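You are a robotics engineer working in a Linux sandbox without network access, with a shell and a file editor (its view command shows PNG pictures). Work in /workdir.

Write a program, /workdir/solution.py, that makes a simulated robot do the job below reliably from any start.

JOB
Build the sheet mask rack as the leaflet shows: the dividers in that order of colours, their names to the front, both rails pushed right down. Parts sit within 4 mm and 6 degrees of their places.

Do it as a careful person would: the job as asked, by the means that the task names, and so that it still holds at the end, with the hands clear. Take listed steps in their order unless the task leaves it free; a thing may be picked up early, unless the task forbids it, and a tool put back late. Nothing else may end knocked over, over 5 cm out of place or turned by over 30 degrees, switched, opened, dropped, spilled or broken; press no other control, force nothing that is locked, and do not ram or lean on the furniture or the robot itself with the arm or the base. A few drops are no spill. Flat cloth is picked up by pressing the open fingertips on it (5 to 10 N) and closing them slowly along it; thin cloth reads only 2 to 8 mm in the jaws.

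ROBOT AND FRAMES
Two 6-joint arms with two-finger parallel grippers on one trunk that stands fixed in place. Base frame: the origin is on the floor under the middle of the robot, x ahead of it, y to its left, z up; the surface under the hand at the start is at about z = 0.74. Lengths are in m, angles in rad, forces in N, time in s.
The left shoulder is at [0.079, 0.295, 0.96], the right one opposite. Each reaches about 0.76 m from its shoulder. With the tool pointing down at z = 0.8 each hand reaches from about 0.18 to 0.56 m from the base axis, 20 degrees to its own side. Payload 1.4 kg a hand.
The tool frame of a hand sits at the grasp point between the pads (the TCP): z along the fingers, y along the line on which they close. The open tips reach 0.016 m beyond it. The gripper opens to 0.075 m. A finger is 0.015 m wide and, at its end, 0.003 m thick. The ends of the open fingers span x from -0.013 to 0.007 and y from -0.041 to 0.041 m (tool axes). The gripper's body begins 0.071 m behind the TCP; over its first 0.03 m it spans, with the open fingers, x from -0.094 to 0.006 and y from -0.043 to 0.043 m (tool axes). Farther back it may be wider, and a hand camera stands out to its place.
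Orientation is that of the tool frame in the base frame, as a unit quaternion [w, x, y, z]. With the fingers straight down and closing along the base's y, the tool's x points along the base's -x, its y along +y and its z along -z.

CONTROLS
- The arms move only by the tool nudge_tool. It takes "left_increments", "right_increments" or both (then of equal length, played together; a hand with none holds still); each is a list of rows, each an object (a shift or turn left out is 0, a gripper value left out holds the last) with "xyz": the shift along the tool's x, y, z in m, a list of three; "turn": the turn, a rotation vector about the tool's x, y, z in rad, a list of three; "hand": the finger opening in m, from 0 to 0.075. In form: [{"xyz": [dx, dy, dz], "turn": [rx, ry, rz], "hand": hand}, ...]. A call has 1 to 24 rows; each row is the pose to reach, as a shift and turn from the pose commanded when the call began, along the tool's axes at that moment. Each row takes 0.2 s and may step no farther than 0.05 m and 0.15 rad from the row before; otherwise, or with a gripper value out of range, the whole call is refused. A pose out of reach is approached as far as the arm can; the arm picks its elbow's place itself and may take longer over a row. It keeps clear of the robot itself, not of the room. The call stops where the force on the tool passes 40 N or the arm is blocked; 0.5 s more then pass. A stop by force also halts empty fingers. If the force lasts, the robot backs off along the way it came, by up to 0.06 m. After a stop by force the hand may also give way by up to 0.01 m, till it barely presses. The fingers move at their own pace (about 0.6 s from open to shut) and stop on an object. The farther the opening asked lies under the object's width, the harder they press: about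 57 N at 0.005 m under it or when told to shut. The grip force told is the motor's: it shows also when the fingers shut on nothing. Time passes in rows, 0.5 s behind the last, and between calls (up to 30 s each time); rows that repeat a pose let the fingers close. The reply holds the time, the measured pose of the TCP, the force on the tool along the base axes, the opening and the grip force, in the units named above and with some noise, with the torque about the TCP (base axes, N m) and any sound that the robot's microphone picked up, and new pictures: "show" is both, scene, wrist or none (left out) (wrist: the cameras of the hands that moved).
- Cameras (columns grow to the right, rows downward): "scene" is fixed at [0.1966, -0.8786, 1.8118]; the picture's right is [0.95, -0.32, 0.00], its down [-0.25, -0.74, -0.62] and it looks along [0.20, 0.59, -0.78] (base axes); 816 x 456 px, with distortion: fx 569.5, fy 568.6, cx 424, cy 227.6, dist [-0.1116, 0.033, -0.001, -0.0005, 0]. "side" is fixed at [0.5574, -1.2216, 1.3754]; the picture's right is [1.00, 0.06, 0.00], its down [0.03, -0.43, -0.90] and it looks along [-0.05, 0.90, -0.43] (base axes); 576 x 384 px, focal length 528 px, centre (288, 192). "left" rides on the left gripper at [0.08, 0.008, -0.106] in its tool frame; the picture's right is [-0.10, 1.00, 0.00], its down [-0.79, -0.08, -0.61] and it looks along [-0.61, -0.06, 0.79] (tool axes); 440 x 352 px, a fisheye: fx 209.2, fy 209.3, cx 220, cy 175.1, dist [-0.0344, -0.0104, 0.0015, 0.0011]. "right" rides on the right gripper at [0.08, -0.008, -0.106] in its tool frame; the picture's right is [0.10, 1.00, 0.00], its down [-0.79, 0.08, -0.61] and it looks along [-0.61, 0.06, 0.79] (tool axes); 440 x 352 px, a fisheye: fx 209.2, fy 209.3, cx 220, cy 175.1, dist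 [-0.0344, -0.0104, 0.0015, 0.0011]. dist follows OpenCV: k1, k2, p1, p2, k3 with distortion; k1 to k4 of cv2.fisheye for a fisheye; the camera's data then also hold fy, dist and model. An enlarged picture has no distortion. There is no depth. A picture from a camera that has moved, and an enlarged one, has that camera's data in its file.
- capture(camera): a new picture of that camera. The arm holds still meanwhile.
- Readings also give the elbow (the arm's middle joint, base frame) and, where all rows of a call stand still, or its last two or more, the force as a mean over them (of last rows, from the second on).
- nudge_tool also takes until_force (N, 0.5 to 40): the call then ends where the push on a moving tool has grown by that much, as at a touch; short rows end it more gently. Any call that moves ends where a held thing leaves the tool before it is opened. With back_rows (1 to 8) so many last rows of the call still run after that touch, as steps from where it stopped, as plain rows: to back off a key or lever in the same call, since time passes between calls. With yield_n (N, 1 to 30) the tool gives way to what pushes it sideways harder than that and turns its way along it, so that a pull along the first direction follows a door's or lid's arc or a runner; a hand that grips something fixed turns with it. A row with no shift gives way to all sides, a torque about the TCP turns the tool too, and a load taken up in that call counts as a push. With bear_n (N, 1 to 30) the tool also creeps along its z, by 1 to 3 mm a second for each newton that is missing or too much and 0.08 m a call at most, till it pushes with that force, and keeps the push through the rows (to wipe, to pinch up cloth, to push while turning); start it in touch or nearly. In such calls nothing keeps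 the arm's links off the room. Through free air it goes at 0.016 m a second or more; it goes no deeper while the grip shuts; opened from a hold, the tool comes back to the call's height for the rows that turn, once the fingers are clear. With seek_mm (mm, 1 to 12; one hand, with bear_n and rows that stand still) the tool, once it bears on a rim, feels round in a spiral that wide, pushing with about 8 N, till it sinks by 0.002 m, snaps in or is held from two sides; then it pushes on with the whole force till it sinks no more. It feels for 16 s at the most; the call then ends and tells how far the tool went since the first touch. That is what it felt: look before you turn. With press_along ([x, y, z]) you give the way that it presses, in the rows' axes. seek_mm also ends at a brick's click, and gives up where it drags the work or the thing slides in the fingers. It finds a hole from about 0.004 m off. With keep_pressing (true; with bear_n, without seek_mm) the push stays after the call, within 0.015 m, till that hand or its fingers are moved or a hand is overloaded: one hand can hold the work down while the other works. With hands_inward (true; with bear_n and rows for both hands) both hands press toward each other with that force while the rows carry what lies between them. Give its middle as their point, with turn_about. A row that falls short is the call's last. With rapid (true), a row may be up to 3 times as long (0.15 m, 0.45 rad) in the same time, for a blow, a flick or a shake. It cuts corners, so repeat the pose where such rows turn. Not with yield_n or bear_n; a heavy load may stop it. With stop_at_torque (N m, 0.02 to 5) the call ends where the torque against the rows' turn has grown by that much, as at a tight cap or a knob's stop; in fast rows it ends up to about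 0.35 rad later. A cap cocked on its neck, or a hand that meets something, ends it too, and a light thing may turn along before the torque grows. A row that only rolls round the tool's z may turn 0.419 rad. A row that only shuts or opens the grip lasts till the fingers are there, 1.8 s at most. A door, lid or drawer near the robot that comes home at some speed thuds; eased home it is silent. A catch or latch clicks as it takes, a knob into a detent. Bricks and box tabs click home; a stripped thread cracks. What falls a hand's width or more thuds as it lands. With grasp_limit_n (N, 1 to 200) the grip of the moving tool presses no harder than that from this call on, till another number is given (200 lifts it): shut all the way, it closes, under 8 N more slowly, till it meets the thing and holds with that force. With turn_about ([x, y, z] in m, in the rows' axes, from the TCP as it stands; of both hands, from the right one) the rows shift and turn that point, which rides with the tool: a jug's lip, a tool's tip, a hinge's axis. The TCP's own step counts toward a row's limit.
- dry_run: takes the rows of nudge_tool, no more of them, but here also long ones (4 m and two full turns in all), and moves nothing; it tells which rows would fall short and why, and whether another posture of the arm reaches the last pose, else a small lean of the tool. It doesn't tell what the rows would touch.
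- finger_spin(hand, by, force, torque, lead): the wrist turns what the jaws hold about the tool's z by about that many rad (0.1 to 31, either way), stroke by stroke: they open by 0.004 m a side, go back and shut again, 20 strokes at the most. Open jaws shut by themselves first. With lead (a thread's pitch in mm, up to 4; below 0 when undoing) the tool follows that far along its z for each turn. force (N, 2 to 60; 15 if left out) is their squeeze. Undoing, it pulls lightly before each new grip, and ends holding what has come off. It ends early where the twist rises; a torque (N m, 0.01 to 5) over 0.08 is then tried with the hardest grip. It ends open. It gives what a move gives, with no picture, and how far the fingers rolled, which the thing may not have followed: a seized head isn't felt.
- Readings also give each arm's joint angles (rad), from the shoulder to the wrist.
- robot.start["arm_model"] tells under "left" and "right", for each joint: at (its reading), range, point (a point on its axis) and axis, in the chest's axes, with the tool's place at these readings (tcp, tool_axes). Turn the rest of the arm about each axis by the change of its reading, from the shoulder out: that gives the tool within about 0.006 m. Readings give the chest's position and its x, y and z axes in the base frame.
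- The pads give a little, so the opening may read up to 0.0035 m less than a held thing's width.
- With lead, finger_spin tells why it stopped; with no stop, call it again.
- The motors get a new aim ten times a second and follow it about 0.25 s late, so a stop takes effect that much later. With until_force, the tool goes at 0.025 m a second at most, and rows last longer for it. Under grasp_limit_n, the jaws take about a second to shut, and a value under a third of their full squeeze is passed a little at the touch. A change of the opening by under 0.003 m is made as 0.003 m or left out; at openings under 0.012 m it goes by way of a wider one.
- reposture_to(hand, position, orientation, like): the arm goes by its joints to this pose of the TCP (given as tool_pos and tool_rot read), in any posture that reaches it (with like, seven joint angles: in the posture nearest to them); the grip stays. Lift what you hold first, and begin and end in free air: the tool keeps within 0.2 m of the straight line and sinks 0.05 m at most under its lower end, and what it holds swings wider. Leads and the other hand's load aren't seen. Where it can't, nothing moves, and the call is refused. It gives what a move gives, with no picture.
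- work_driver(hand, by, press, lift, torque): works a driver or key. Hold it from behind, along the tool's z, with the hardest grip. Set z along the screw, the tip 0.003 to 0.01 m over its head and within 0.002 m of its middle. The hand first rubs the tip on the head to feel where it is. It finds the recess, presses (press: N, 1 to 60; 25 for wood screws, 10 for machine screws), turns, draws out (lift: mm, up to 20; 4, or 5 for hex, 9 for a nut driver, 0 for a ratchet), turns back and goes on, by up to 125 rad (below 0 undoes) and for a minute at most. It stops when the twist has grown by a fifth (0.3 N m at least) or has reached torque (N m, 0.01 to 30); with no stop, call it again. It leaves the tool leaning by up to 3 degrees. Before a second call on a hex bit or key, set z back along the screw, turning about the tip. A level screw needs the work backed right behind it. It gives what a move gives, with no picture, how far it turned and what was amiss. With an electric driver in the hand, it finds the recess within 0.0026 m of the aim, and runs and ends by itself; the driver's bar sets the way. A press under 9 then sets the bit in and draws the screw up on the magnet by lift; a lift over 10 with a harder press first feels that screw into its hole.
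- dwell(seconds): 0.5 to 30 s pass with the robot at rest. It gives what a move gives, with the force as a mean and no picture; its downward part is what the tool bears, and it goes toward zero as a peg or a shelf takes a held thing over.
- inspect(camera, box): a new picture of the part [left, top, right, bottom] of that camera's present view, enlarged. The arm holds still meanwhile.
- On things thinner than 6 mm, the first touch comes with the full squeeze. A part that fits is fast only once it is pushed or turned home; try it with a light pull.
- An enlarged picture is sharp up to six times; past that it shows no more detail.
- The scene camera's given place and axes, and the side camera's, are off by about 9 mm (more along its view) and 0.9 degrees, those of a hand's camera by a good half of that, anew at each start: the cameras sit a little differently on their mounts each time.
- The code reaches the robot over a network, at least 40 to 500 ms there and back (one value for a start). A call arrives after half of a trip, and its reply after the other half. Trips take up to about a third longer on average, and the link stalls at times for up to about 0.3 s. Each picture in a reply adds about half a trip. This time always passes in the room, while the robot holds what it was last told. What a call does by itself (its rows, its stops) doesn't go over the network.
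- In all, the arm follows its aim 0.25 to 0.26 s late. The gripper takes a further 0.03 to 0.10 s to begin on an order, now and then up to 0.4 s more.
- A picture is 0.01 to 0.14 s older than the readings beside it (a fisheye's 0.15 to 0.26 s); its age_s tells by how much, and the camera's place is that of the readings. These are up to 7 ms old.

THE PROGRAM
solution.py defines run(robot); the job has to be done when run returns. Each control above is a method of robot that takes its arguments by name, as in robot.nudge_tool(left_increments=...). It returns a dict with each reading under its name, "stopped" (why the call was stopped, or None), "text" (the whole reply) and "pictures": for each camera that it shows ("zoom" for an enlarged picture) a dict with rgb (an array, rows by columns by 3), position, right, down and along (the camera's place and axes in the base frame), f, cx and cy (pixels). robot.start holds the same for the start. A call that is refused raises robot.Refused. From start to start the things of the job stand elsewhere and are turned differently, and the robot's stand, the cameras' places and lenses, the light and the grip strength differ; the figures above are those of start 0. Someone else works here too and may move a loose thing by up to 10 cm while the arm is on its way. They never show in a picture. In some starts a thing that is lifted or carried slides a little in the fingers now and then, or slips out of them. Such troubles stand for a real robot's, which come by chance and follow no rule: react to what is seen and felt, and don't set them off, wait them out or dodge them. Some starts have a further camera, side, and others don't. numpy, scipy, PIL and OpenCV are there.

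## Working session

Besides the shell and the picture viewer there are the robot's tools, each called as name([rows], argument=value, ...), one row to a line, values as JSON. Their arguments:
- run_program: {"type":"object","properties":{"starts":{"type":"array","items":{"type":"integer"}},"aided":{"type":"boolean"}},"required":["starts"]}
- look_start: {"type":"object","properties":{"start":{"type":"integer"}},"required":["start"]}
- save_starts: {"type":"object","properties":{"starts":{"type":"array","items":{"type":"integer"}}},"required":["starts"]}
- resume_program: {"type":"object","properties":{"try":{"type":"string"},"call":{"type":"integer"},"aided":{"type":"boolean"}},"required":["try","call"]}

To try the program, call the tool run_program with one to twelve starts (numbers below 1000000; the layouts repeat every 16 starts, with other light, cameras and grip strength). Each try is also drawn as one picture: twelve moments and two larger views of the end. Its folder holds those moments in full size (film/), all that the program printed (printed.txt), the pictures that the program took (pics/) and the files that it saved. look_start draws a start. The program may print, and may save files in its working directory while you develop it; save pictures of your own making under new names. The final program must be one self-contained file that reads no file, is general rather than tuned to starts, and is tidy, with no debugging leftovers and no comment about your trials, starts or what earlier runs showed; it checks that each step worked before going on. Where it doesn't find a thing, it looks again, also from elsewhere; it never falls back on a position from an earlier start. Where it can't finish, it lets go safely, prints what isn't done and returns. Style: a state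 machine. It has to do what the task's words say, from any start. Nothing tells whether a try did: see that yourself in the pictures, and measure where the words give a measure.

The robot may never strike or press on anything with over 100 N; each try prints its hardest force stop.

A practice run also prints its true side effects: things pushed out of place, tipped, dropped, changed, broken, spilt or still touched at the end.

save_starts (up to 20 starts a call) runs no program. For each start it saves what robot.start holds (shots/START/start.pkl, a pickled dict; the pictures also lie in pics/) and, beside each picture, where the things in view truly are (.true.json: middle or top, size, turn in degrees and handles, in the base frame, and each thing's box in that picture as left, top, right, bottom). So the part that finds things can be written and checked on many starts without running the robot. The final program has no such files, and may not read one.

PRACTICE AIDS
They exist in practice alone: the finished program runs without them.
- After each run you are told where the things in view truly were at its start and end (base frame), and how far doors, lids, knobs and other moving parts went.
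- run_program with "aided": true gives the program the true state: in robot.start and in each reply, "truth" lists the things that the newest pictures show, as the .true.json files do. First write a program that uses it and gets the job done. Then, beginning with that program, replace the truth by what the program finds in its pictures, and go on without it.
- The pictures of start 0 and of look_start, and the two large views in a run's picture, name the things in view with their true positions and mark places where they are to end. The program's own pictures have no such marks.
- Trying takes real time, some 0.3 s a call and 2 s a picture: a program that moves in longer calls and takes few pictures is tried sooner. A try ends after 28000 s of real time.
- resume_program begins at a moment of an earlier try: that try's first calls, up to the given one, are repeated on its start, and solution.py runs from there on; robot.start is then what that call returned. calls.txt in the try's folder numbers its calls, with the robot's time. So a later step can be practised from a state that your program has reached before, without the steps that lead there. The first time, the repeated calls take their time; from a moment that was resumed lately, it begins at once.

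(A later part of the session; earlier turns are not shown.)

```bash
cd /workdir && cat src/a_geometry.py src/b_shapes.py
```

```text
"""Builds the sheet mask rack.

The hand cameras keep a model of the table up to date by fitting the parts' edges to their
pictures. The right hand sets every part while the left hand watches from the side; parts from
the left tray are handed over first. Every part's frame has x to the back, y to the left, z up.
"""
import itertools
from collections import Counter
from contextlib import contextmanager, suppress
from functools import cache
from operator import itemgetter

import cv2
import numpy as np
from scipy.optimize import linear_sum_assignment
from scipy.sparse.csgraph import dijkstra
from scipy.spatial.transform import Rotation

MM = 0.001
DEG = np.pi / 180
EX, EY, EZ = np.eye(3)
TABLE = 0.74


# ---------------------------------------------------------------------------------- geometry

def frame(position=(0, 0, 0), turn=(0, 0, 0)):
    """The pose with this position and rotation vector."""
    pose = np.eye(4)
    pose[:3, :3] = Rotation.from_rotvec(turn).as_matrix()
    pose[:3, 3] = position
    return pose


def from_axes(position, *axes):
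    u, _, vt = np.linalg.svd(np.column_stack(axes))
    pose = frame(position)
    pose[:3, :3] = u @ vt
    return pose


def invert(pose):
    return np.linalg.inv(pose)


def transform(pose, points):
    """Points through one pose, or through each of a stack of poses."""
    points = np.asarray(points, float)
    origin = pose[..., :3, 3] if points.ndim == 1 else pose[..., None, :3, 3]
    return points @ np.swapaxes(pose[..., :3, :3], -1, -2) + origin


def difference(a, b):
    """Shift and turn that lead from pose a to pose b, along a's axes."""
    step = invert(a) @ b
    return np.r_[step[:3, 3], Rotation.from_matrix(step[:3, :3]).as_rotvec()]


def moved(pose, step):
    return pose @ frame(step[:3], step[3:])


def shifted(pose, shift):
    """The pose shifted along the room's axes."""
    return frame(shift) @ pose


def unit(vectors):
    return vectors / np.maximum(np.linalg.norm(vectors, axis=-1, keepdims=True), 1e-12)


def upright(pose):
    """The pose with its z axis set straight up."""
    left = unit(pose[:3, 1] * [1, 1, 0])
    return from_axes(pose[:3, 3], np.cross(left, EZ), left, EZ)


def spread(shift, turn):
    """Six standard deviations, given in millimetres and degrees."""
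    return np.r_[np.broadcast_to(shift, 3) * MM, np.broadcast_to(turn, 3) * DEG]


def tool_pose(position, heading, lean):
    """Fingers down, the camera's side towards heading, the tips swung away from it by lean."""
    return frame(position, EZ * heading) @ frame(turn=EY * lean) @ frame(turn=EX * np.pi)


# ------------------------------------------------------------------------------------ shapes

OUTLINE, DARK, SEAM = range(3)
EDGE_STEP = 4 * MM
BACK_OFF = frame(EZ * -45 * MM)


def box_distance(points, low, high):
    beyond = np.maximum(np.multiply(low, MM) - points, points - np.multiply(high, MM))
    return np.linalg.norm(np.maximum(beyond, 0), axis=-1) + np.minimum(beyond.max(-1), 0)


def rod_distance(points, a, b, radius):
    along = b - a
    share = np.clip(((points - a) * along).sum(-1) / (along * along).sum(-1), 0, 1)
    return np.linalg.norm(points - a - share[..., None] * along, axis=-1) - radius


def lattice(*axes):
    return np.array(list(itertools.product(*axes)), float)


def by_edges(grip):
    """Whether a hand at this place in a flat part's frame pinches its edges rather than its faces."""
    return np.abs(grip[..., 0, 1]) < 0.7


class Shape:
    """A rigid form: edges to look for, a signed distance and points on its surface.

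    Measures are given in millimetres and kept in metres.
    """

    def __init__(self, low, high):
        self.low, self.high = np.multiply(low, MM), np.multiply(high, MM)
        self.edges = np.zeros((0, 14))
        self.surface = self.face = np.zeros((0, 3))

    def add_edge(self, a, b, face, other_face, kind=OUTLINE, weight=1.0):
        a, b = np.multiply(a, MM), np.multiply(b, MM)
        length = np.linalg.norm(b - a)
        count = max(1, round(length / EDGE_STEP))
        points = a + (np.arange(count)[:, None] + 0.5) / count * (b - a)
        rest = np.r_[(b - a) / count, face, other_face, kind, weight]
        self.edges = np.vstack([self.edges, np.c_[points, np.tile(rest, (count, 1))]])

    def add_loop(self, corners, face, kind=OUTLINE, weight=1.0, inward=False):
        """The edges round a face; the corners run anticlockwise about the face's normal."""
        corners = np.asarray(corners, float)
        for a, b in zip(corners, np.roll(corners, -1, 0)):
            side = unit(np.cross(b - a, face))
            self.add_edge(a, b, face, -side if inward else side, kind, weight)

    def backed_off(self, grips):
        """The poses from which the hand goes straight to these grips on the shape."""
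        return grips @ BACK_OFF


class Board(Shape):
    """A flat part: an outline in y and z, with a thickness along x."""

    CELL, BORDER = 0.5, 30

    def __init__(self, outline, thickness):
        self.outline = outline = np.array(outline, float)
        half = thickness / 2
        super().__init__([-half, *outline.min(0)], [half, *outline.max(0)])
        self.end_height = outline[outline[:, 0] == outline[:, 0].max(), 1].max() * MM
        self.add_loop(np.insert(outline, 0, half, 1), EX)
        self.add_loop(np.insert(outline, 0, -half, 1)[::-1], -EX)
        sides = unit(np.cross(np.insert(np.roll(outline, -1, 0) - outline, 0, 0, 1), EX))
        for corner, before, after in zip(outline, np.roll(sides, 1, 0), sides):
            if np.cross(before, after)[0] > 0.5:
                self.add_edge([-half, *corner], [half, *corner], before, after)
        self.origin = outline.min(0) - self.BORDER
        mask = np.zeros(((np.ptp(outline, axis=0) + 2 * self.BORDER) / self.CELL).astype(int)[::-1], np.uint8)
        cv2.fillPoly(mask, [np.round((outline - self.origin) / self.CELL).astype(np.int32)], 1)
        outside, inside = (cv2.distanceTransform(m, cv2.DIST_L2, 5) for m in (1 - mask, mask))
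        self.field = (outside - inside + 0.5) * self.CELL * MM
        grid = lattice([0], np.arange(-96, 97, 12) * MM, np.arange(6, 135, 12) * MM)
        rim = self.edges[self.edges[:, 6] > 0.9, :3][::2] * [0, 1, 1]
        self.face = grid[self.face_distance(grid) < -2 * MM]
        self.surface = np.vstack([rim, self.face])

    def face_distance(self, points):
        cell = (points[..., 1:] / MM - self.origin) / self.CELL
        index = np.clip(np.round(cell), 0, np.array(self.field.shape[::-1]) - 1).astype(int)
        return self.field[index[..., 1], index[..., 0]] + np.abs(cell - index).max(-1).round() * self.CELL * MM

    def distance(self, points):
        return np.maximum(np.abs(points[..., 0]) - self.high[0], self.face_distance(points))

    def jaws(self, grip):
        """For a grip on the faces or across the edges: the axis it closes along, and the two sides on that."""
        return (EZ, np.array([0, self.end_height])) if by_edges(grip) else (EX, np.array([self.low[0], self.high[0]]))

    def backed_off(self, grips):
        """Back along the fingers or straight up, whichever takes them off the faces sooner."""
        ways = np.stack([-grips[:, :3, 2], np.tile(EZ, (len(grips), 1))], 1)
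        shifts = np.hstack([ways * step * MM for step in range(45, 131, 5)])
        outline = transform(grips, FingerShape.RIM)
        free = self.face_distance(outline[:, None] + shifts[:, :, None]).min(2) > 6 * MM
        poses = grips.copy()
        poses[:, :3, 3] += shifts[np.arange(len(grips)), free.argmax(1) * ~by_edges(grips)]
        return poses


def plate_shape(shoulder, tab=None):
    side = [(79, 0), (79, 70), (73, 70), (73, 62), (60, 62), (60, 68), (58, 72),
            (58, shoulder - 4), (54, shoulder)]
    top = [] if tab is None else [(tab + 19, shoulder), (tab + 17, shoulder + 18),
                                  (tab - 17, shoulder + 18), (tab - 19, shoulder)]
    return Board(side + top + [(-y, z) for y, z in side[::-1]], 4)


GROOVES = np.arange(84, -85, -28)


def rail_shape():
    notch = [(-5.3, 0), (-2.35, 4.5), (-2.35, 11), (2.35, 11), (2.35, 4.5), (5.3, 0)]
    teeth = [(y + dy, z) for y in GROOVES[::-1] for dy, z in notch]
    return Board([(-97, 4.5), (-94, 0)] + teeth + [(94, 0), (97, 4.5), (97, 23), (-97, 23)], 12)


class BaseShape(Shape):
    # Where plates stand, the height of its outline, and where a fingertip can pull and push it.
    SLOTS, FLOOR, TOP = GROOVES * MM, 7 * MM, 23 * MM
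    HOOKS = np.vstack([(-84, 0, 16), lattice([-28, 0], [0], [18])]) * MM, np.array([(-110, 0, 12)]) * MM

    def __init__(self):
        super().__init__([-104, -90, 0], [104, 90, 23])
        corners = np.array([(104, 90), (-104, 90), (-104, -90), (104, -90)])
        self.add_loop(np.insert(corners, 2, 23, 1), EZ, weight=1.5)
        self.add_loop(np.insert(corners, 2, 0, 1)[::-1], -EZ, weight=0.5)
        for x, side in itertools.product(GROOVES, (-1, 1)):
            wall = x + side * 2.35
            self.add_edge([wall, -78, 21.5], [wall, 78, 21.5], EZ, -side * EX, DARK, 0.7)
            self.add_edge([x - 2, side * 80, 21.5], [x + 2, side * 80, 21.5], EZ, -side * EY, DARK, 2)
        self.surface = lattice(np.linspace(-104, 104, 12), np.linspace(-90, 90, 10), [23]) * MM
        self.face = lattice(GROOVES[1:] + 14, range(-70, 71, 20), [23]) * MM

    def distance(self, points):
        return box_distance(points, [-104, -90, -50], [104, 90, 21.4])


class TrayShape(Shape):
    """A tray with its slotted block, which is taken to span the slots that were seen in use."""

    SLOTS, FLOOR, TOP = np.array([105, 60, 15, -30]) * MM, 4 * MM, 12 * MM
    HOOKS = np.array([[(-131, 0, 7.5)], [(131, 0, 7.5)]]) * MM

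    def __init__(self, used=frozenset()):
        super().__init__([-140, -115, 0], [140, 115, 20])
        self.used = used
        self.add_loop(self.ring(0, 12), EZ)
        self.add_loop(self.ring(2.5, 12), EZ, SEAM, 0.5, inward=True)
        self.add_loop(self.ring(0, 0)[::-1], -EZ, weight=0.5)
        self.surface = self.edges[self.edges[:, 12] == SEAM, :3][::3]
        self.face = lattice(range(-125, 126, 25), [-100, -85, -60, 60, 85, 100], [4]) * MM
        if not used:  # Plates that are not known yet may hide the middle of the rear rim.
            self.edges = self.edges[(self.edges[:, 0] < 100 * MM) | (np.abs(self.edges[:, 1]) > 100 * MM)]
        front, back = min(used or self.SLOTS) / MM - 13, max(used or self.SLOTS) / MM + 13
        self.block = [front, -51, 0], [back, 51, 16.8]
        for height in (4, 19) if used else ():
            self.add_loop([(back, 51, height), (front, 51, height), (front, -51, height), (back, -51, height)], EZ, SEAM)
        for x, side in itertools.product(used, (-1, 1)):
            wall = x / MM + side * 2.5
            self.add_edge([wall, -49, 17], [wall, 49, 17], EZ, -side * EX, DARK)

    @staticmethod
    def ring(inset, height, radius=12):
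        angles = np.radians(np.repeat([0, 90, 180, 270], 3) + np.tile([0, 45, 90], 4))
        centres = np.repeat([(1, 1), (-1, 1), (-1, -1), (1, -1)], 3, 0) * [140 - radius, 115 - radius]
        return np.insert(centres + (radius - inset) * np.c_[np.cos(angles), np.sin(angles)], 2, height, 1)

    def distance(self, points):
        dish = np.maximum(box_distance(points, [-139, -114, -50], [139, 114, 12]),
                          -box_distance(points, [-137, -112, 4], [137, 112, 90]))
        return np.minimum(dish, box_distance(points, *self.block))


class FingerShape(Shape):
    """One finger, its pad at y = 0 and its back on the given side."""

    PROFILE = np.array([(-96, -55), (-75, -51), (-57, -43), (-45, -32), (-5, 16)])
    BACK = np.array([(-53, 25.5), (-15, 8), (16, 3.3)])
    RIM = np.vstack([np.linspace([-5, 0, 16], [-57, 0, -43], 6), np.linspace([7, 0, 16], [7, 0, -40], 4)]) * MM

    def __init__(self, side):
        super().__init__([-96, min(0, 26 * side), -64], [7, max(0, 26 * side), 16])
        self.side = side
        outline = [([6, 0.8, 14.7], [6, 2.2, 14.7], -EZ, 6), ([6, 2.35, 13], [7, 6.4, -13], -EY, 1.5),
                   ([7, 6.4, -13], [8.5, 20.8, -50], -EY, 0.7), ([-9, -0.4, 13], [-48, 1.9, -30], EY, 0.5)]
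        mirror = np.array([1, side, 1])
        for a, b, dark_side, weight in outline:
            self.add_edge(a * mirror, b * mirror, unit(EX - EZ), dark_side * mirror, DARK, weight)
        profile = np.vstack([self.PROFILE, [(-25, -8), (7, 16), (7, -15), (7, -53)]])
        thickness = np.interp(profile[:, 1], *self.BACK.T)
        self.surface = np.vstack([np.insert(profile, 1, y, 1) for y in (0, side * thickness)]) * MM

    def distance(self, points):
        x, y, z = np.moveaxis(points / MM, -1, 0)
        profile = np.maximum.reduce([x - 7, -96 - x, z - 16, -64 - z,
                                     0.7 * (z - np.interp(x, *self.PROFILE.T))])
        across = np.maximum(-self.side * y, 0.92 * (self.side * y - np.interp(z, *self.BACK.T)))
        return np.maximum(profile, across) * MM


class PalmShape(Shape):
    """The gripper's body with its motors and the camera on its stalk."""

    RODS = np.array([[-44, 0, -100, -44, 0, -175], [-82, 0, -90, -82, 0, -106],
                     [-20, 0, -126, 80, 0, -126], [89, -3, -121, 89, 3, -121]]).reshape(4, 2, 3) * MM
    RADII = np.array([33, 14, 6, 17]) * MM

    def __init__(self):
        super().__init__([-96, -42, -208], [106, 42, -64])
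        self.surface = np.vstack([lattice([-96, -44, 7], [-42, 0, 42], [-88, -64]),
                                  lattice([-72, -16], [-20, 20], [-120, -155, -190]),
                                  lattice([77, 103], [-15, 15], [-135, -108]),
                                  [(20, 0, -126), (50, 0, -126)]]) * MM

    def distance(self, points):
        rods = [rod_distance(points, a, b, radius) for (a, b), radius in zip(self.RODS, self.RADII)]
        return np.minimum.reduce(rods + [box_distance(points, [-96, -42, -88], [7, 42, -64])])


class BlockShape(Shape):
    """A plain piece of the robot."""

    def distance(self, points):
        return box_distance(points, self.low / MM, self.high / MM)


ROBOT = (FingerShape, PalmShape, BlockShape)
PLATFORM = BlockShape([-60, -420, 800], [176, 420, 856])
SHOULDERS, MAST = BlockShape([-300, -420, 0], [130, 420, 925]), BlockShape([-300, -120, 0], [-10, 120, 1600])


class Body:
    """A thing of the model, placed relative to the body that carries it."""

    def __init__(self, name, shape=None, colour=None, parent=None, local=np.eye(4)):
        self.name, self.shape, self.colour = name, shape, colour
        self.parent, self.local = parent, local

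    @property
    def pose(self):
        return self.local if self.parent is None else self.parent.pose @ self.local

    @property
    def rest_pose(self):
        """The pose that counts for keeping clear of it."""
        return self.pose

    @contextmanager
    def imagined_at(self, local):
        before, self.local = self.local, local
        try:
            yield
        finally:
            self.local = before

    def attach(self, parent):
        self.local = self.pose if parent is None else invert(parent.pose) @ self.pose
        self.parent = parent

    def distance(self, points):
        return self.shape.distance(transform(invert(self.pose), points))

    def rides_on(self, body):
        return self is body or (self.parent is not None and self.parent.rides_on(body))

    def blocks(self, eye, points, margin):
        """Which of the points this body hides from the eye."""
        into = invert(self.pose)
        eye = transform(into, eye)
        rays = transform(into, points) - eye
        rays[rays == 0] = 1e-9
        near, far = (self.shape.low - margin - eye) / rays, (self.shape.high + margin - eye) / rays
        enter = np.maximum(np.minimum(near, far).max(1), 0.04 / np.linalg.norm(rays, axis=1))
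        leave = np.minimum(np.maximum(near, far).min(1), 1 - 2 * MM / np.linalg.norm(rays, axis=1))
        hit = enter < leave
        steps = np.linspace(enter[hit], leave[hit], 8 if isinstance(self.shape, Board) else 24)
        hit[hit] = (self.shape.distance(eye + steps[..., None] * rays[hit]) < margin).any(0)
        return hit


def places_of(*bodies):
    return {body: body.local for body in bodies}


def restore(places):
    for body, local in places.items():
        body.local = local


def keep_best(trials):
    """Restores the places of the best of these (score, places) pairs and returns its score."""
    score, places = max(trials, key=itemgetter(0))
    restore(places)
    return score
```

```bash
cd /workdir && cat src/c_vision.py src/d_arm.py
```

```text
# ------------------------------------------------------------------------------------ vision

# The stretch of log chroma (red over green, blue over both) that each colour covers from its
# palest to its fullest, and the darkest and brightest it gets.
COLOURS = {
    "white": ((-0.02, -0.02), (0.05, -0.15), 35, 255),
    "grey": ((0.02, -0.08), (0.06, -0.17), 45, 255),
    "wood": ((0.17, -0.38), (0.30, -0.75), 25, 255),
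    "olive": ((0.12, -0.28), (0.28, -0.85), 0, 95),
    "honey": ((0.18, -0.65), (0.30, -1.90), 15, 255),
    "pomegranate": ((0.24, -0.14), (0.90, -0.08), 15, 255),
    "aloe": ((-0.12, -0.22), (-1.10, -0.32), 10, 255),
    "cucumber": ((-0.14, -0.10), (-1.50, 0.58), 10, 255),
    "blueberry": ((0.00, 0.05), (-0.35, 0.85), 10, 255),
}
TRAY_TINT = np.exp([0.06, 0.02, -0.08])


def likeness(rgb, colour):
    """From 0 to 1: how much each pixel is of that colour."""
    if colour is None:
        return np.ones(rgb.shape[:-1])
    pale, full, darkest, brightest = COLOURS[colour]
    red, green, blue = np.moveaxis(np.log(rgb + 6), -1, 0)
    chroma = np.stack([red - green, blue - (red + green) / 2], -1)
    miss = rod_distance(chroma, np.array(pale), np.array(full), 0)
    tolerance = 0.07 + 0.12 * np.linalg.norm(chroma - COLOURS["white"][1], axis=-1)
    light = rgb.mean(-1)
    outside = np.maximum(np.maximum(darkest - light, light - brightest), 0)
    return np.exp(-(miss / tolerance) ** 2 - (outside / 20) ** 2)


class Camera(Body):
    """A camera on a hand; its gains take the colour cast out of its pictures."""

    gains = np.ones(3, np.float32)


class View:
    """One picture, taken by a camera of the model."""

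    def __init__(self, picture, camera):
        self.camera = camera
        self.rgb = cv2.GaussianBlur(picture["rgb"] * camera.gains, (0, 0), 0.7)
        self.size = np.array(self.rgb.shape[1::-1])
        self.focal = np.array([picture["f"], picture.get("fy", picture["f"])])
        self.centre = np.array([picture["cx"], picture["cy"]])
        self.bend = picture.get("dist")

    def project(self, points):
        """The pixels of points in the room; what the lens cannot see lands far outside."""
        local = transform(invert(self.camera.pose), points)
        off_axis = np.maximum(np.linalg.norm(local[..., :2], axis=-1), 1e-9)
        angle = np.arctan2(off_axis, local[..., 2])
        if self.bend is None:
            radius = np.tan(np.minimum(angle, 1.5))
        else:
            radius = angle * np.polyval([*self.bend[::-1], 1], angle ** 2) + 10 * (angle > 1.03)
        return local[..., :2] * (radius / off_axis)[..., None] * self.focal + self.centre

    def contains(self, pixels, border=2):
        return ((pixels > border) & (pixels < self.size - 1 - border)).all(-1)

    def sample(self, pixels, image=None):
        return cv2.remap(self.rgb if image is None else image, pixels.astype(np.float32), None,
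                         cv2.INTER_LINEAR, borderMode=cv2.BORDER_REPLICATE)

    def hidden(self, points, bodies, owner=None):
        eye = self.camera.pose[:3, 3]
        hidden = np.zeros(len(points), bool)
        for body in bodies:
            margin = -0.4 * MM if body is owner else 1.5 * MM if isinstance(body.shape, ROBOT) else 0.0
            hidden[~hidden] = body.blocks(eye, points[~hidden], margin)
        return hidden

    def colours(self, body, points, bodies):
        """The colours of those of a body's points that are in sight."""
        points = transform(body.pose, points)
        pixels = self.project(points)
        return self.sample(pixels[None])[0][self.contains(pixels) & ~self.hidden(points, bodies, body)]


class Traces:
    """Points on the model's edges in one view, and the picture's edges that lie across them."""

    KEPT = 6

    def __init__(self, view, body, bodies):
        self.view, self.body = view, body
        pose, edges = body.pose, body.shape.edges
        points = transform(pose, edges[:, :3])
        step, face, other = (edges[:, i:i + 3] @ pose[:3, :3].T for i in (3, 6, 9))
        sight = unit(view.camera.pose[:3, 3] - points)
        facing, other_facing = (face * sight).sum(1), (other * sight).sum(1)
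        pixels = view.project(points)
        kind = edges[:, 12]
        keep = np.where(kind == OUTLINE, np.maximum(facing, other_facing) > 0, facing > 0.3)
        keep &= view.contains(pixels, 4)
        keep[keep] = ~view.hidden(points[keep], bodies, body)
        self.kind = np.where((kind == OUTLINE) & (np.minimum(facing, other_facing) > 0), SEAM, kind)[keep]
        self.points, self.pixels = points[keep], pixels[keep]
        slopes = np.stack([view.project(self.points + axis * 1e-5) - self.pixels for axis in np.eye(3)], -1) / 1e-5
        along = np.einsum("nij,nj->ni", slopes, step[keep])
        outward = np.where(kind[:, None] == DARK, other, face + other)[keep]
        self.across = unit(along[:, ::-1] * [1, -1])
        self.across *= np.sign(np.einsum("ni,nij,nj->n", self.across, slopes, outward) + 1e-9)[:, None]
        self.slope = np.einsum("ni,nij->nj", self.across, slopes)
        self.weight = edges[keep, 13] * np.minimum(np.linalg.norm(along, axis=1) / 6, 1)
        self.weight *= np.where(self.kind == SEAM, 0.4, 1)

    def leverage(self, body):
        """Pixels across the edges for each of the body's six motions."""
        sign = int(self.body.rides_on(body)) - int(self.view.camera.rides_on(body))
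        pose = body.pose
        moment = np.cross(self.points - pose[:3, 3], self.slope)
        return sign * np.hstack([self.slope @ pose[:3, :3], moment @ pose[:3, :3]])

    def search(self, reach):
        """The offsets and strengths of the best picture edges within reach of each point."""
        taps = np.arange(-reach - 4, reach + 5)
        line = self.pixels[:, None] + taps[:, None] * self.across[:, None]
        along = self.across[:, None, ::-1] * [1, -1]
        rgb = sum(self.view.sample(line + k * along) for k in (-1.5, 0, 1.5)) / 3
        change = rgb[:, 5:-3] - rgb[:, 3:-5]
        steep = np.where(self.kind[:, None] == DARK, np.maximum(-change.mean(2), 0),
                         np.sqrt((change ** 2).mean(2)))
        contrast = np.maximum(steep - 1.5, 0) / (rgb[:, 4:-4].mean(2) + 15)
        like = likeness(rgb, self.body.colour)
        inner, outer = like[:, 2:-6], like[:, 7:-1]
        strength = contrast / (contrast + 0.07) * np.select(
            [self.kind[:, None] == OUTLINE, self.kind[:, None] == SEAM],
            [(0.45 + 0.55 * inner) * (1 - 0.4 * outer), 0.45 + 0.55 * np.minimum(inner, outer)],
            contrast / (contrast + 0.1) * 1.3)
        before, here, after = steep[:, :-2], steep[:, 1:-1], steep[:, 2:]
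        peak = (here > before) & (here >= after) & self.view.contains(line[:, 5:-5])
        offsets = taps[5:-5] + 0.5 * (after - before) / np.maximum(2 * here - before - after, 1e-6) * peak
        strength = strength[:, 1:-1] * peak
        best = np.argsort(-strength * (1 - 0.3 * np.abs(offsets) / reach), axis=1)[:, :self.KEPT]
        return np.take_along_axis(offsets, best, 1), np.take_along_axis(strength, best, 1)


def agreement(offsets, strengths, shift, width):
    return strengths * np.exp(-0.5 * ((offsets - shift[:, None]) / width) ** 2)


def scatter_search(lever, weight, offsets, strengths, reach):
    """The motion (in standard deviations) that lays most edges right, by the cross-entropy method."""
    random = np.random.default_rng(0)
    bins = np.arange(-reach, reach + 1)
    gains, directions = np.linalg.eigh((lever * weight[:, None]).T @ lever / weight.sum())
    directions = directions[:, gains > 0.05]
    if not directions.size:
        return np.zeros(lever.shape[1])
    lever = (lever @ directions).astype(np.float32)
    mean, cover = np.zeros(directions.shape[1]), np.eye(directions.shape[1]) * 1.3
    for width in np.geomspace(max(reach / 7, 2), 1.5, 8):
        table = (strengths[..., None] * np.exp(-0.5 * ((offsets[..., None] - bins) / width) ** 2)).max(1)
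        table[:, [0, -1]] = 0
        table = (table * weight[:, None]).astype(np.float32)
        trials = random.multivariate_normal(mean, cover, 500)
        trials[0] = mean
        index = np.clip(trials.astype(np.float32) @ lever.T + (reach + 0.5), 0, 2 * reach).astype(np.int32)
        score = table.ravel()[index + np.arange(len(table)) * len(bins)].sum(1) / weight.sum()
        elite = trials[np.argsort(0.001 * (trials ** 2).sum(1) - score)[:40]]
        mean, cover = elite[:15].mean(0), 0.25 * cover + np.atleast_2d(np.cov(elite.T))
    return directions @ mean


def fit(views, bodies, targets, free, rough=True):
    """Moves the free bodies till the targets' edges lie on those of the pictures.

    free maps each body to the standard deviations of its six motions.
    """
    origin = {body: body.local for body in free}
    sigma = np.concatenate(list(free.values()))
    for first in (rough, False, False):
        traces = [Traces(view, target, bodies) for view in views for target in targets]
        traces = [trace for trace in traces if trace.weight.sum() > 0.1]
        if not traces:
            return
        lever = np.vstack([np.hstack([trace.leverage(body) for body in free]) for trace in traces]) * sigma
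        weight = np.concatenate([trace.weight for trace in traces])
        reach = int(np.clip(2.5 * np.percentile(np.linalg.norm(lever, axis=1), 90), 8, 48)) if first else 8
        offsets, strengths = (np.vstack(part) for part in zip(*(trace.search(reach) for trace in traces)))
        strayed = np.concatenate([difference(origin[body], body.local) for body in free]) / np.maximum(sigma, 1e-9)
        strayed[sigma == 0] = 0
        motion = scatter_search(lever, weight, offsets, strengths, reach) if first else np.zeros(len(sigma))
        for width in (3, 2.5, 2, 1.5, 1.2, 1, 1) if first else (1.5, 1.2, 1, 0.9, 0.9):
            votes = agreement(offsets, strengths, lever @ motion, width)
            total = votes.sum(1)
            aim = (votes * offsets).sum(1) / (total + 1e-9)
            trust = weight * total / (total + 0.15) / width ** 2
            motion = np.linalg.solve((lever * trust[:, None]).T @ lever + np.eye(len(sigma)),
                                     lever.T @ (trust * aim) - strayed)
        for body, step in zip(free, (motion * sigma).reshape(-1, 6)):
            body.local = moved(body.local, step)


def support(views, bodies, targets):
    """How much of the targets' edges is in sight, and the share of it that the pictures bear out."""
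    seen = matched = 0.0
    for view, target in itertools.product(views, targets):
        trace = Traces(view, target, bodies)
        if len(trace.weight):
            best = agreement(*trace.search(5), np.zeros(len(trace.weight)), 1.0).max(1)
            seen += trace.weight.sum()
            matched += trace.weight @ np.minimum(best / 0.2, 1)
    return seen, matched / (seen + 2)


def sweep(view, body, bodies, plane, extent, turns, count=3):
    """The likeliest poses of a body that can slide and turn in the x-y plane of a pose.

    The picture is laid out on that plane and matched with the body's edges and colour there.
    """
    cell = 2 * MM
    into = invert(plane) @ body.pose
    edges = body.shape.edges
    points, steps = transform(into, edges[:, :3]), edges[:, 3:6] @ into[:3, :3].T
    flat = (np.abs(points[:, 2]) < 2.5 * MM) & (np.abs(steps[:, 2]) < 1 * MM)
    points, steps = points[flat, :2], steps[flat, :2]
    inside = transform(into, body.shape.face)[:, :2]
    half = int(np.linalg.norm(points, axis=1).max() / cell) + 3
    axes = [np.arange(-int(e / cell) - half, int(e / cell) + half + 1) * cell for e in extent]
    grid = transform(plane, np.stack([*np.meshgrid(*axes), np.zeros((len(axes[1]), len(axes[0])))], -1).reshape(-1, 3))
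    pixels = view.project(grid)
    seen = view.contains(pixels)
    seen[seen] = ~view.hidden(grid[seen], [other for other in bodies if isinstance(other.shape, ROBOT)])
    seen = cv2.erode(seen.reshape(len(axes[1]), -1).astype(np.float32), np.ones((3, 3)))
    rgb = view.sample(pixels.reshape(*seen.shape, 2))
    dx, dy = (cv2.Sobel(rgb, -1, *order) / 4 / (rgb.mean(2, keepdims=True) + 15) for order in ((1, 0), (0, 1)))
    grain = ((dx + 1j * dy) ** 2).mean(2)
    grain /= np.abs(grain) + 0.08 ** 2
    maps = np.dstack([grain.real, grain.imag, likeness(rgb, body.colour) - 0.3]) * seen[..., None]
    maps = cv2.GaussianBlur(maps.astype(np.float32), (0, 0), 1.0)
    found = []
    for turn in turns:
        spin = frame(turn=EZ * turn)[:2, :2]
        model = -((steps @ spin.T) @ [1, 1j]) ** 2
        model /= np.abs(model) * len(model)
        template = np.zeros((2 * half + 1, 2 * half + 1, 3), np.float32)
        for channel, places, values in ((0, points, model.real), (1, points, model.imag), (2, inside, 0.5 / len(inside))):
            columns, rows = (np.round(places @ spin.T / cell).astype(int) + half).T
            np.add.at(template, (rows, columns, channel), values)
        _, score, _, (column, row) = cv2.minMaxLoc(cv2.matchTemplate(maps, template, cv2.TM_CCORR))
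        found.append((score, axes[0][column + half], axes[1][row + half], turn))
    best = []
    for _, *place in sorted(found, reverse=True):
        if all((np.abs(np.subtract(place, other)) > [12 * MM, 12 * MM, 7 * DEG]).any() for other in best):
            best.append(place)
    return [plane @ frame([x, y, 0], EZ * turn) @ into for x, y, turn in best[:count]]


# -------------------------------------------------------------------------------------- arms

class Setback(Exception):
    """A step did not work out; the part at hand is begun anew."""


class OutOfReach(Setback):
    """Seen from close by, a chosen grip is out of reach; nothing has been touched yet."""


class Kinematics:
    """Closed-form kinematics of one arm, for stacks of poses and of joint angles."""

    def __init__(self, start, side):
        model, used = start["arm_model"][side], [0, 1, 3, 4, 5, 6]
        chest = from_axes(start["chest position"], *start["chest axes"])
        self.zero, self.limits = np.array(model["at"])[used], np.array(model["range"])[used]
        self.points = transform(chest, np.array(model["point"])[used])
        self.axes = unit(np.array(model["axis"])[used] @ chest[:3, :3].T)
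        self.tool = chest @ from_axes(model["tcp"], *model["tool_axes"])
        (tool,), (points,), (axes,) = self.forward(np.array([[0, 0, np.pi / 2, 0, np.pi / 2, 0]]))
        upper, fore = points[2] - points[1], points[3] - points[2]
        wrist = np.r_[points[4, :2], points[5, 2]]
        self.column = points[0, :2]
        self.shoulder = np.array([points[1, 0] - points[0, 0], points[1, 2]])
        self.lengths = np.hypot(*upper[::2]), np.hypot(*fore[::2]), wrist[0] - points[3, 0]
        self.slopes = np.arctan2(upper[2], upper[0]), np.arctan2(fore[2], fore[0])
        self.signs = np.sign([axes[0, 2], axes[4, 2], axes[5, 0]])
        self.wrist = transform(invert(tool), wrist)

    def forward(self, joints):
        """The tool's poses, and a point on each joint's axis with that axis."""
        pose, points, axes = np.tile(np.eye(4), (len(joints), 1, 1)), [], []
        for angles, point, axis in zip((joints - self.zero).T, self.points, self.axes):
            points.append(transform(pose, point))
            axes.append(pose[:, :3, :3] @ axis)
            joint = np.tile(np.eye(4), (len(joints), 1, 1))
            joint[:, :3, :3] = Rotation.from_rotvec(angles[:, None] * axis).as_matrix()
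            joint[:, :3, 3] = point - joint[:, :3, :3] @ point
            pose = pose @ joint
        return pose @ self.tool, np.stack(points, 1), np.stack(axes, 1)

    def inverse(self, poses):
        """Joint angles, and the reach that is left (below zero where a pose is out of reach)."""
        upper, fore, link = self.lengths
        wrist = transform(poses, self.wrist)
        dx, dy = (wrist[:, :2] - self.column).T
        swing = np.arctan2(dy, dx)
        cos, sin = np.cos(swing), np.sin(swing)
        x, z = poses[:, :3, 0], poses[:, :3, 2]
        pitch = np.arctan2(z[:, 2], z[:, 0] * cos + z[:, 1] * sin)
        pitch -= 2 * np.pi * (pitch > np.pi / 2)
        out = np.hypot(dx, dy) - link * np.cos(pitch) - self.shoulder[0]
        up = wrist[:, 2] - link * np.sin(pitch) - self.shoulder[1]
        span = np.hypot(out, up)
        bend = np.arccos(np.clip((span ** 2 - upper ** 2 - fore ** 2) / (2 * upper * fore), -1, 1))
        lift = self.slopes[0] - np.arctan2(up, out) - np.arctan2(fore * np.sin(bend), upper + fore * np.cos(bend))
        elbow = bend - self.slopes[0] + self.slopes[1]
        sway = np.arcsin(np.clip(z[:, 1] * cos - z[:, 0] * sin, -1, 1))
        level = np.c_[np.sin(pitch) * cos, np.sin(pitch) * sin, -np.cos(pitch)]
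        roll = np.arctan2((np.cross(level, x) * z).sum(1), (level * x).sum(1))
        joints = np.c_[self.signs[0] * swing, lift, np.pi / 2 + elbow, -pitch - lift - elbow,
                       np.pi / 2 + self.signs[1] * sway, self.signs[2] * roll]
        room = np.minimum(joints - self.limits[:, 0], self.limits[:, 1] - joints).min(1)
        return joints, np.minimum(upper + fore - span, 0.25 * (room - 0.03))


class Arm:
    """One arm with its hand in the model. Poses are true ones: the readings' error is learnt."""

    # Offsets of the joints, their sag, and the model's place against the robot's frame.
    ERROR_SIZES = np.r_[np.array([1.5, 2, 2, 2, 2, 2, 0, 2, 2, 8, 4, 0]) * DEG, spread([10, 10, 4], [0.4, 0.4, 2.5])]
    LOOK_NOISE = spread(2, 0.5)

    def __init__(self, robot, side):
        self.robot, self.side = robot, side
        self.sign = 1 if side == "left" else -1
        self.kinematics = Kinematics(robot.start, side)
        self.hand = Body(side + " hand", PalmShape())
        self.fingers = [Body(side + " finger", FingerShape(s), parent=self.hand) for s in (-1, 1)]
        self.motor = Body(side + " wrist motor", BlockShape([0, -30, -30], [92, 30, 30]), parent=self.hand)
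        self.load, self.calibrated, self.fell_short = None, False, False
        self.lessons, self.last_look = [], None
        self.weights, self.cover = np.zeros(len(self.ERROR_SIZES)), np.eye(len(self.ERROR_SIZES))
        self.take_readings(robot.start)
        self.lens = robot.start["pictures"][side]
        mount = from_axes(*(self.lens[key] for key in ("position", "right", "down", "along")))
        self.camera = Camera(side + " camera", parent=self.hand, local=invert(self.read) @ mount)

    @property
    def pose(self):
        return self.hand.local

    def take_readings(self, reply):
        w, *xyz = reply[self.side + "_tool_rot"]
        self.read = frame(reply[self.side + "_tool_pos"], Rotation.from_quat([*xyz, w]).as_rotvec())
        self.width, self.force = reply[self.side + "_grip_width"], np.array(reply[self.side + "_force"])
        self.hand.local = self.offset(self.read[None], self.error(self.read[None]))[0]
        for finger in self.fingers:
            finger.local = frame(EY * finger.shape.side * self.width / 2)
        _, (end,), _ = self.rods(self.pose[None])[-1]
        along = unit(transform(invert(self.pose), end) - self.kinematics.wrist)
        self.motor.local = from_axes(self.kinematics.wrist, along, np.cross(EZ, along), EZ)

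    @staticmethod
    def offset(poses, errors):
        result = poses.copy()
        result[:, :3, 3] += errors[:, :3]
        result[:, :3, :3] = Rotation.from_rotvec(errors[:, 3:]).as_matrix() @ poses[:, :3, :3]
        return result

    def error_terms(self, poses):
        _, points, axes = self.kinematics.forward(self.kinematics.inverse(poses)[0])
        tip, mass = poses[:, None, :3, 3], transform(poses, [-0.044, 0, -0.12])[:, None]
        joints = np.concatenate([np.cross(axes, tip - points), axes], 2)
        sag = joints * (np.cross(mass - points, -EZ) * axes).sum(2)[..., None]
        place = np.tile(np.eye(6), (len(poses), 1, 1))
        place[:, 3:, :3] = np.cross(np.eye(3), tip - [0.45, -0.1, TABLE])
        return np.swapaxes(np.concatenate([joints, sag, place], 1), 1, 2) * self.ERROR_SIZES

    def nearness(self, poses):
        """From 1 at the pose of the last look to 0 far from it."""
        if self.last_look is None:
            return np.zeros(len(poses))
        gap = poses[:, :3] - self.last_look[0][:3]
        return np.exp(-(gap[:, :, 3] ** 2).sum(1) / 0.15 ** 2 - (gap[:, :, :3] ** 2).sum((1, 2)) / 0.7 ** 2)

    def error(self, poses):
        rest = 0 if self.last_look is None else self.nearness(poses)[:, None] * self.last_look[1]
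        return self.error_terms(poses) @ self.weights + rest

    def doubt(self):
        return self.doubt_at(self.read)

    def doubt_at(self, pose):
        """How far the hand may be from where the model has it."""
        terms = self.error_terms(pose[None])[0]
        variance = np.diag(terms @ self.cover @ terms.T) + 2 * self.LOOK_NOISE ** 2
        size = np.sqrt(variance.reshape(2, 3).mean(1)).repeat(3)
        return np.maximum(size * np.sqrt(1 - self.nearness(pose[None])[0]), spread(1.5, 0.4))

    def learn(self):
        """Takes the hand's pose in the model, as a look has just found it, for the true one."""
        error = np.r_[self.pose[:3, 3] - self.read[:3, 3],
                      Rotation.from_matrix(self.pose[:3, :3] @ self.read[:3, :3].T).as_rotvec()]
        terms = self.error_terms(self.read[None])[0]
        if self.nearness(self.read[None])[0] > 0.9:
            self.lessons.pop()
        self.lessons.append(np.c_[terms, error] / self.LOOK_NOISE[:, None])
        table = np.vstack(self.lessons[-25:])
        self.cover = np.linalg.inv(table[:, :-1].T @ table[:, :-1] + np.eye(len(self.weights)))
        self.weights = self.cover @ table[:, :-1].T @ table[:, -1]
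        self.last_look = self.read, error - terms @ self.weights

    def as_read(self, poses):
        """What the readings will say when the hand truly is at these poses."""
        read = poses = np.array(poses)
        for _ in range(3):
            read = self.offset(poses, -self.error(read))
        return read

    def solve(self, poses):
        return self.kinematics.inverse(self.as_read(poses))

    def poses_at(self, joints):
        read = self.kinematics.forward(joints)[0]
        return self.offset(read, self.error(read))

    def rods(self, poses):
        """Ends and radii of the elbow, the forearm and the wrist's motors."""
        _, points, axes = self.kinematics.forward(self.kinematics.inverse(poses)[0])
        wrist = transform(poses, self.kinematics.wrist)
        elbow, end = points[:, 2], points[:, 3]
        upward = unit(np.cross(end - elbow, axes[:, 2]))
        return [(elbow, 0.6 * elbow + 0.4 * points[:, 1], 0.07),
                (elbow + 0.03 * upward, end, 0.045),
                (end - 0.015 * axes[:, 3], end + 0.015 * axes[:, 3], 0.038),
                (wrist, wrist - 0.069 * axes[:, 4], 0.038)]

    def own_gap(self, poses):
        """The gap between the camera on its stalk and the upper arm."""
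        _, points, _ = self.kinematics.forward(self.kinematics.inverse(poses)[0])
        return rod_distance(transform(poses, self.camera.local[:3, 3]), points[:, 1], points[:, 2], 0.05)

    def run(self, rows, **options):
        reply = self.robot.nudge_tool(**{self.side + "_increments": rows}, **options)
        self.take_readings(reply)
        self.fell_short = any("out of reach" in key for key in reply)
        return reply

    def move(self, *poses, pace=25 * MM, rest=1, **options):
        """Goes through the poses in straight lines. Returns why it was stopped, if it was."""
        path = [self.read]
        for goal in self.as_read(poses):
            origin = path[-1]
            step = difference(origin, goal)
            count = max(1, int(np.ceil(max(np.linalg.norm(step[:3]) / pace, np.linalg.norm(step[3:]) / 0.11) - 0.05)))
            path += [moved(origin, step * (k + 1) / count) for k in range(count)]
        path = path[1:] + path[-1:] * rest
        for first in range(0, len(path), 20):
            steps = [difference(self.read, pose) for pose in path[first:first + 20]]
            if np.linalg.norm(steps[0][:3]) > 0.048 or np.linalg.norm(steps[0][3:]) > 0.145:
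                return "fell behind"
            reply = self.run([{"xyz": step[:3].tolist(), "turn": step[3:].tolist()} for step in steps], **options)
            if reply["stopped"] or "leant on" in reply["text"]:
                return reply["stopped"] or "it leans on something"
        return None

    def home_in(self, goal, tolerance):
        """Moves to the goal, and again as long as the joints' friction leaves the hand short of it."""
        for _ in range(2):
            stopped = self.move(goal, pace=12 * MM, rest=4)
            if stopped or (np.abs(difference(goal, self.pose)) < tolerance).all():
                return stopped
        return None

    def grip(self, opening, force=200):
        if abs(opening - self.width) > 1.5 * MM:
            self.run([{"hand": float(opening)}] * 3, grasp_limit_n=force)

    def take(self, part):
        """Shuts the fingers on the part, which lines up with the pads."""
        self.grip(0)
        if not self.feels(part):
            return False
        grip = invert(part.pose) @ self.pose
        axis, sides = part.shape.jaws(grip)
        turn = frame(turn=np.cross(grip[:3, 1], axis * np.sign(grip[:3, 1] @ axis)))[:3, :3]
        middle = grip[:3, 3] + axis * (sides.mean() - axis @ grip[:3, 3])
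        part.parent, part.local, self.load = self.hand, invert(from_axes(middle, *(turn @ grip[:3, :3]).T)), part
        return True

    def feels(self, part):
        _, sides = part.shape.jaws(invert(part.pose) @ self.pose)
        return -2.6 * MM < self.width - np.ptp(sides) < 1.5 * MM
```

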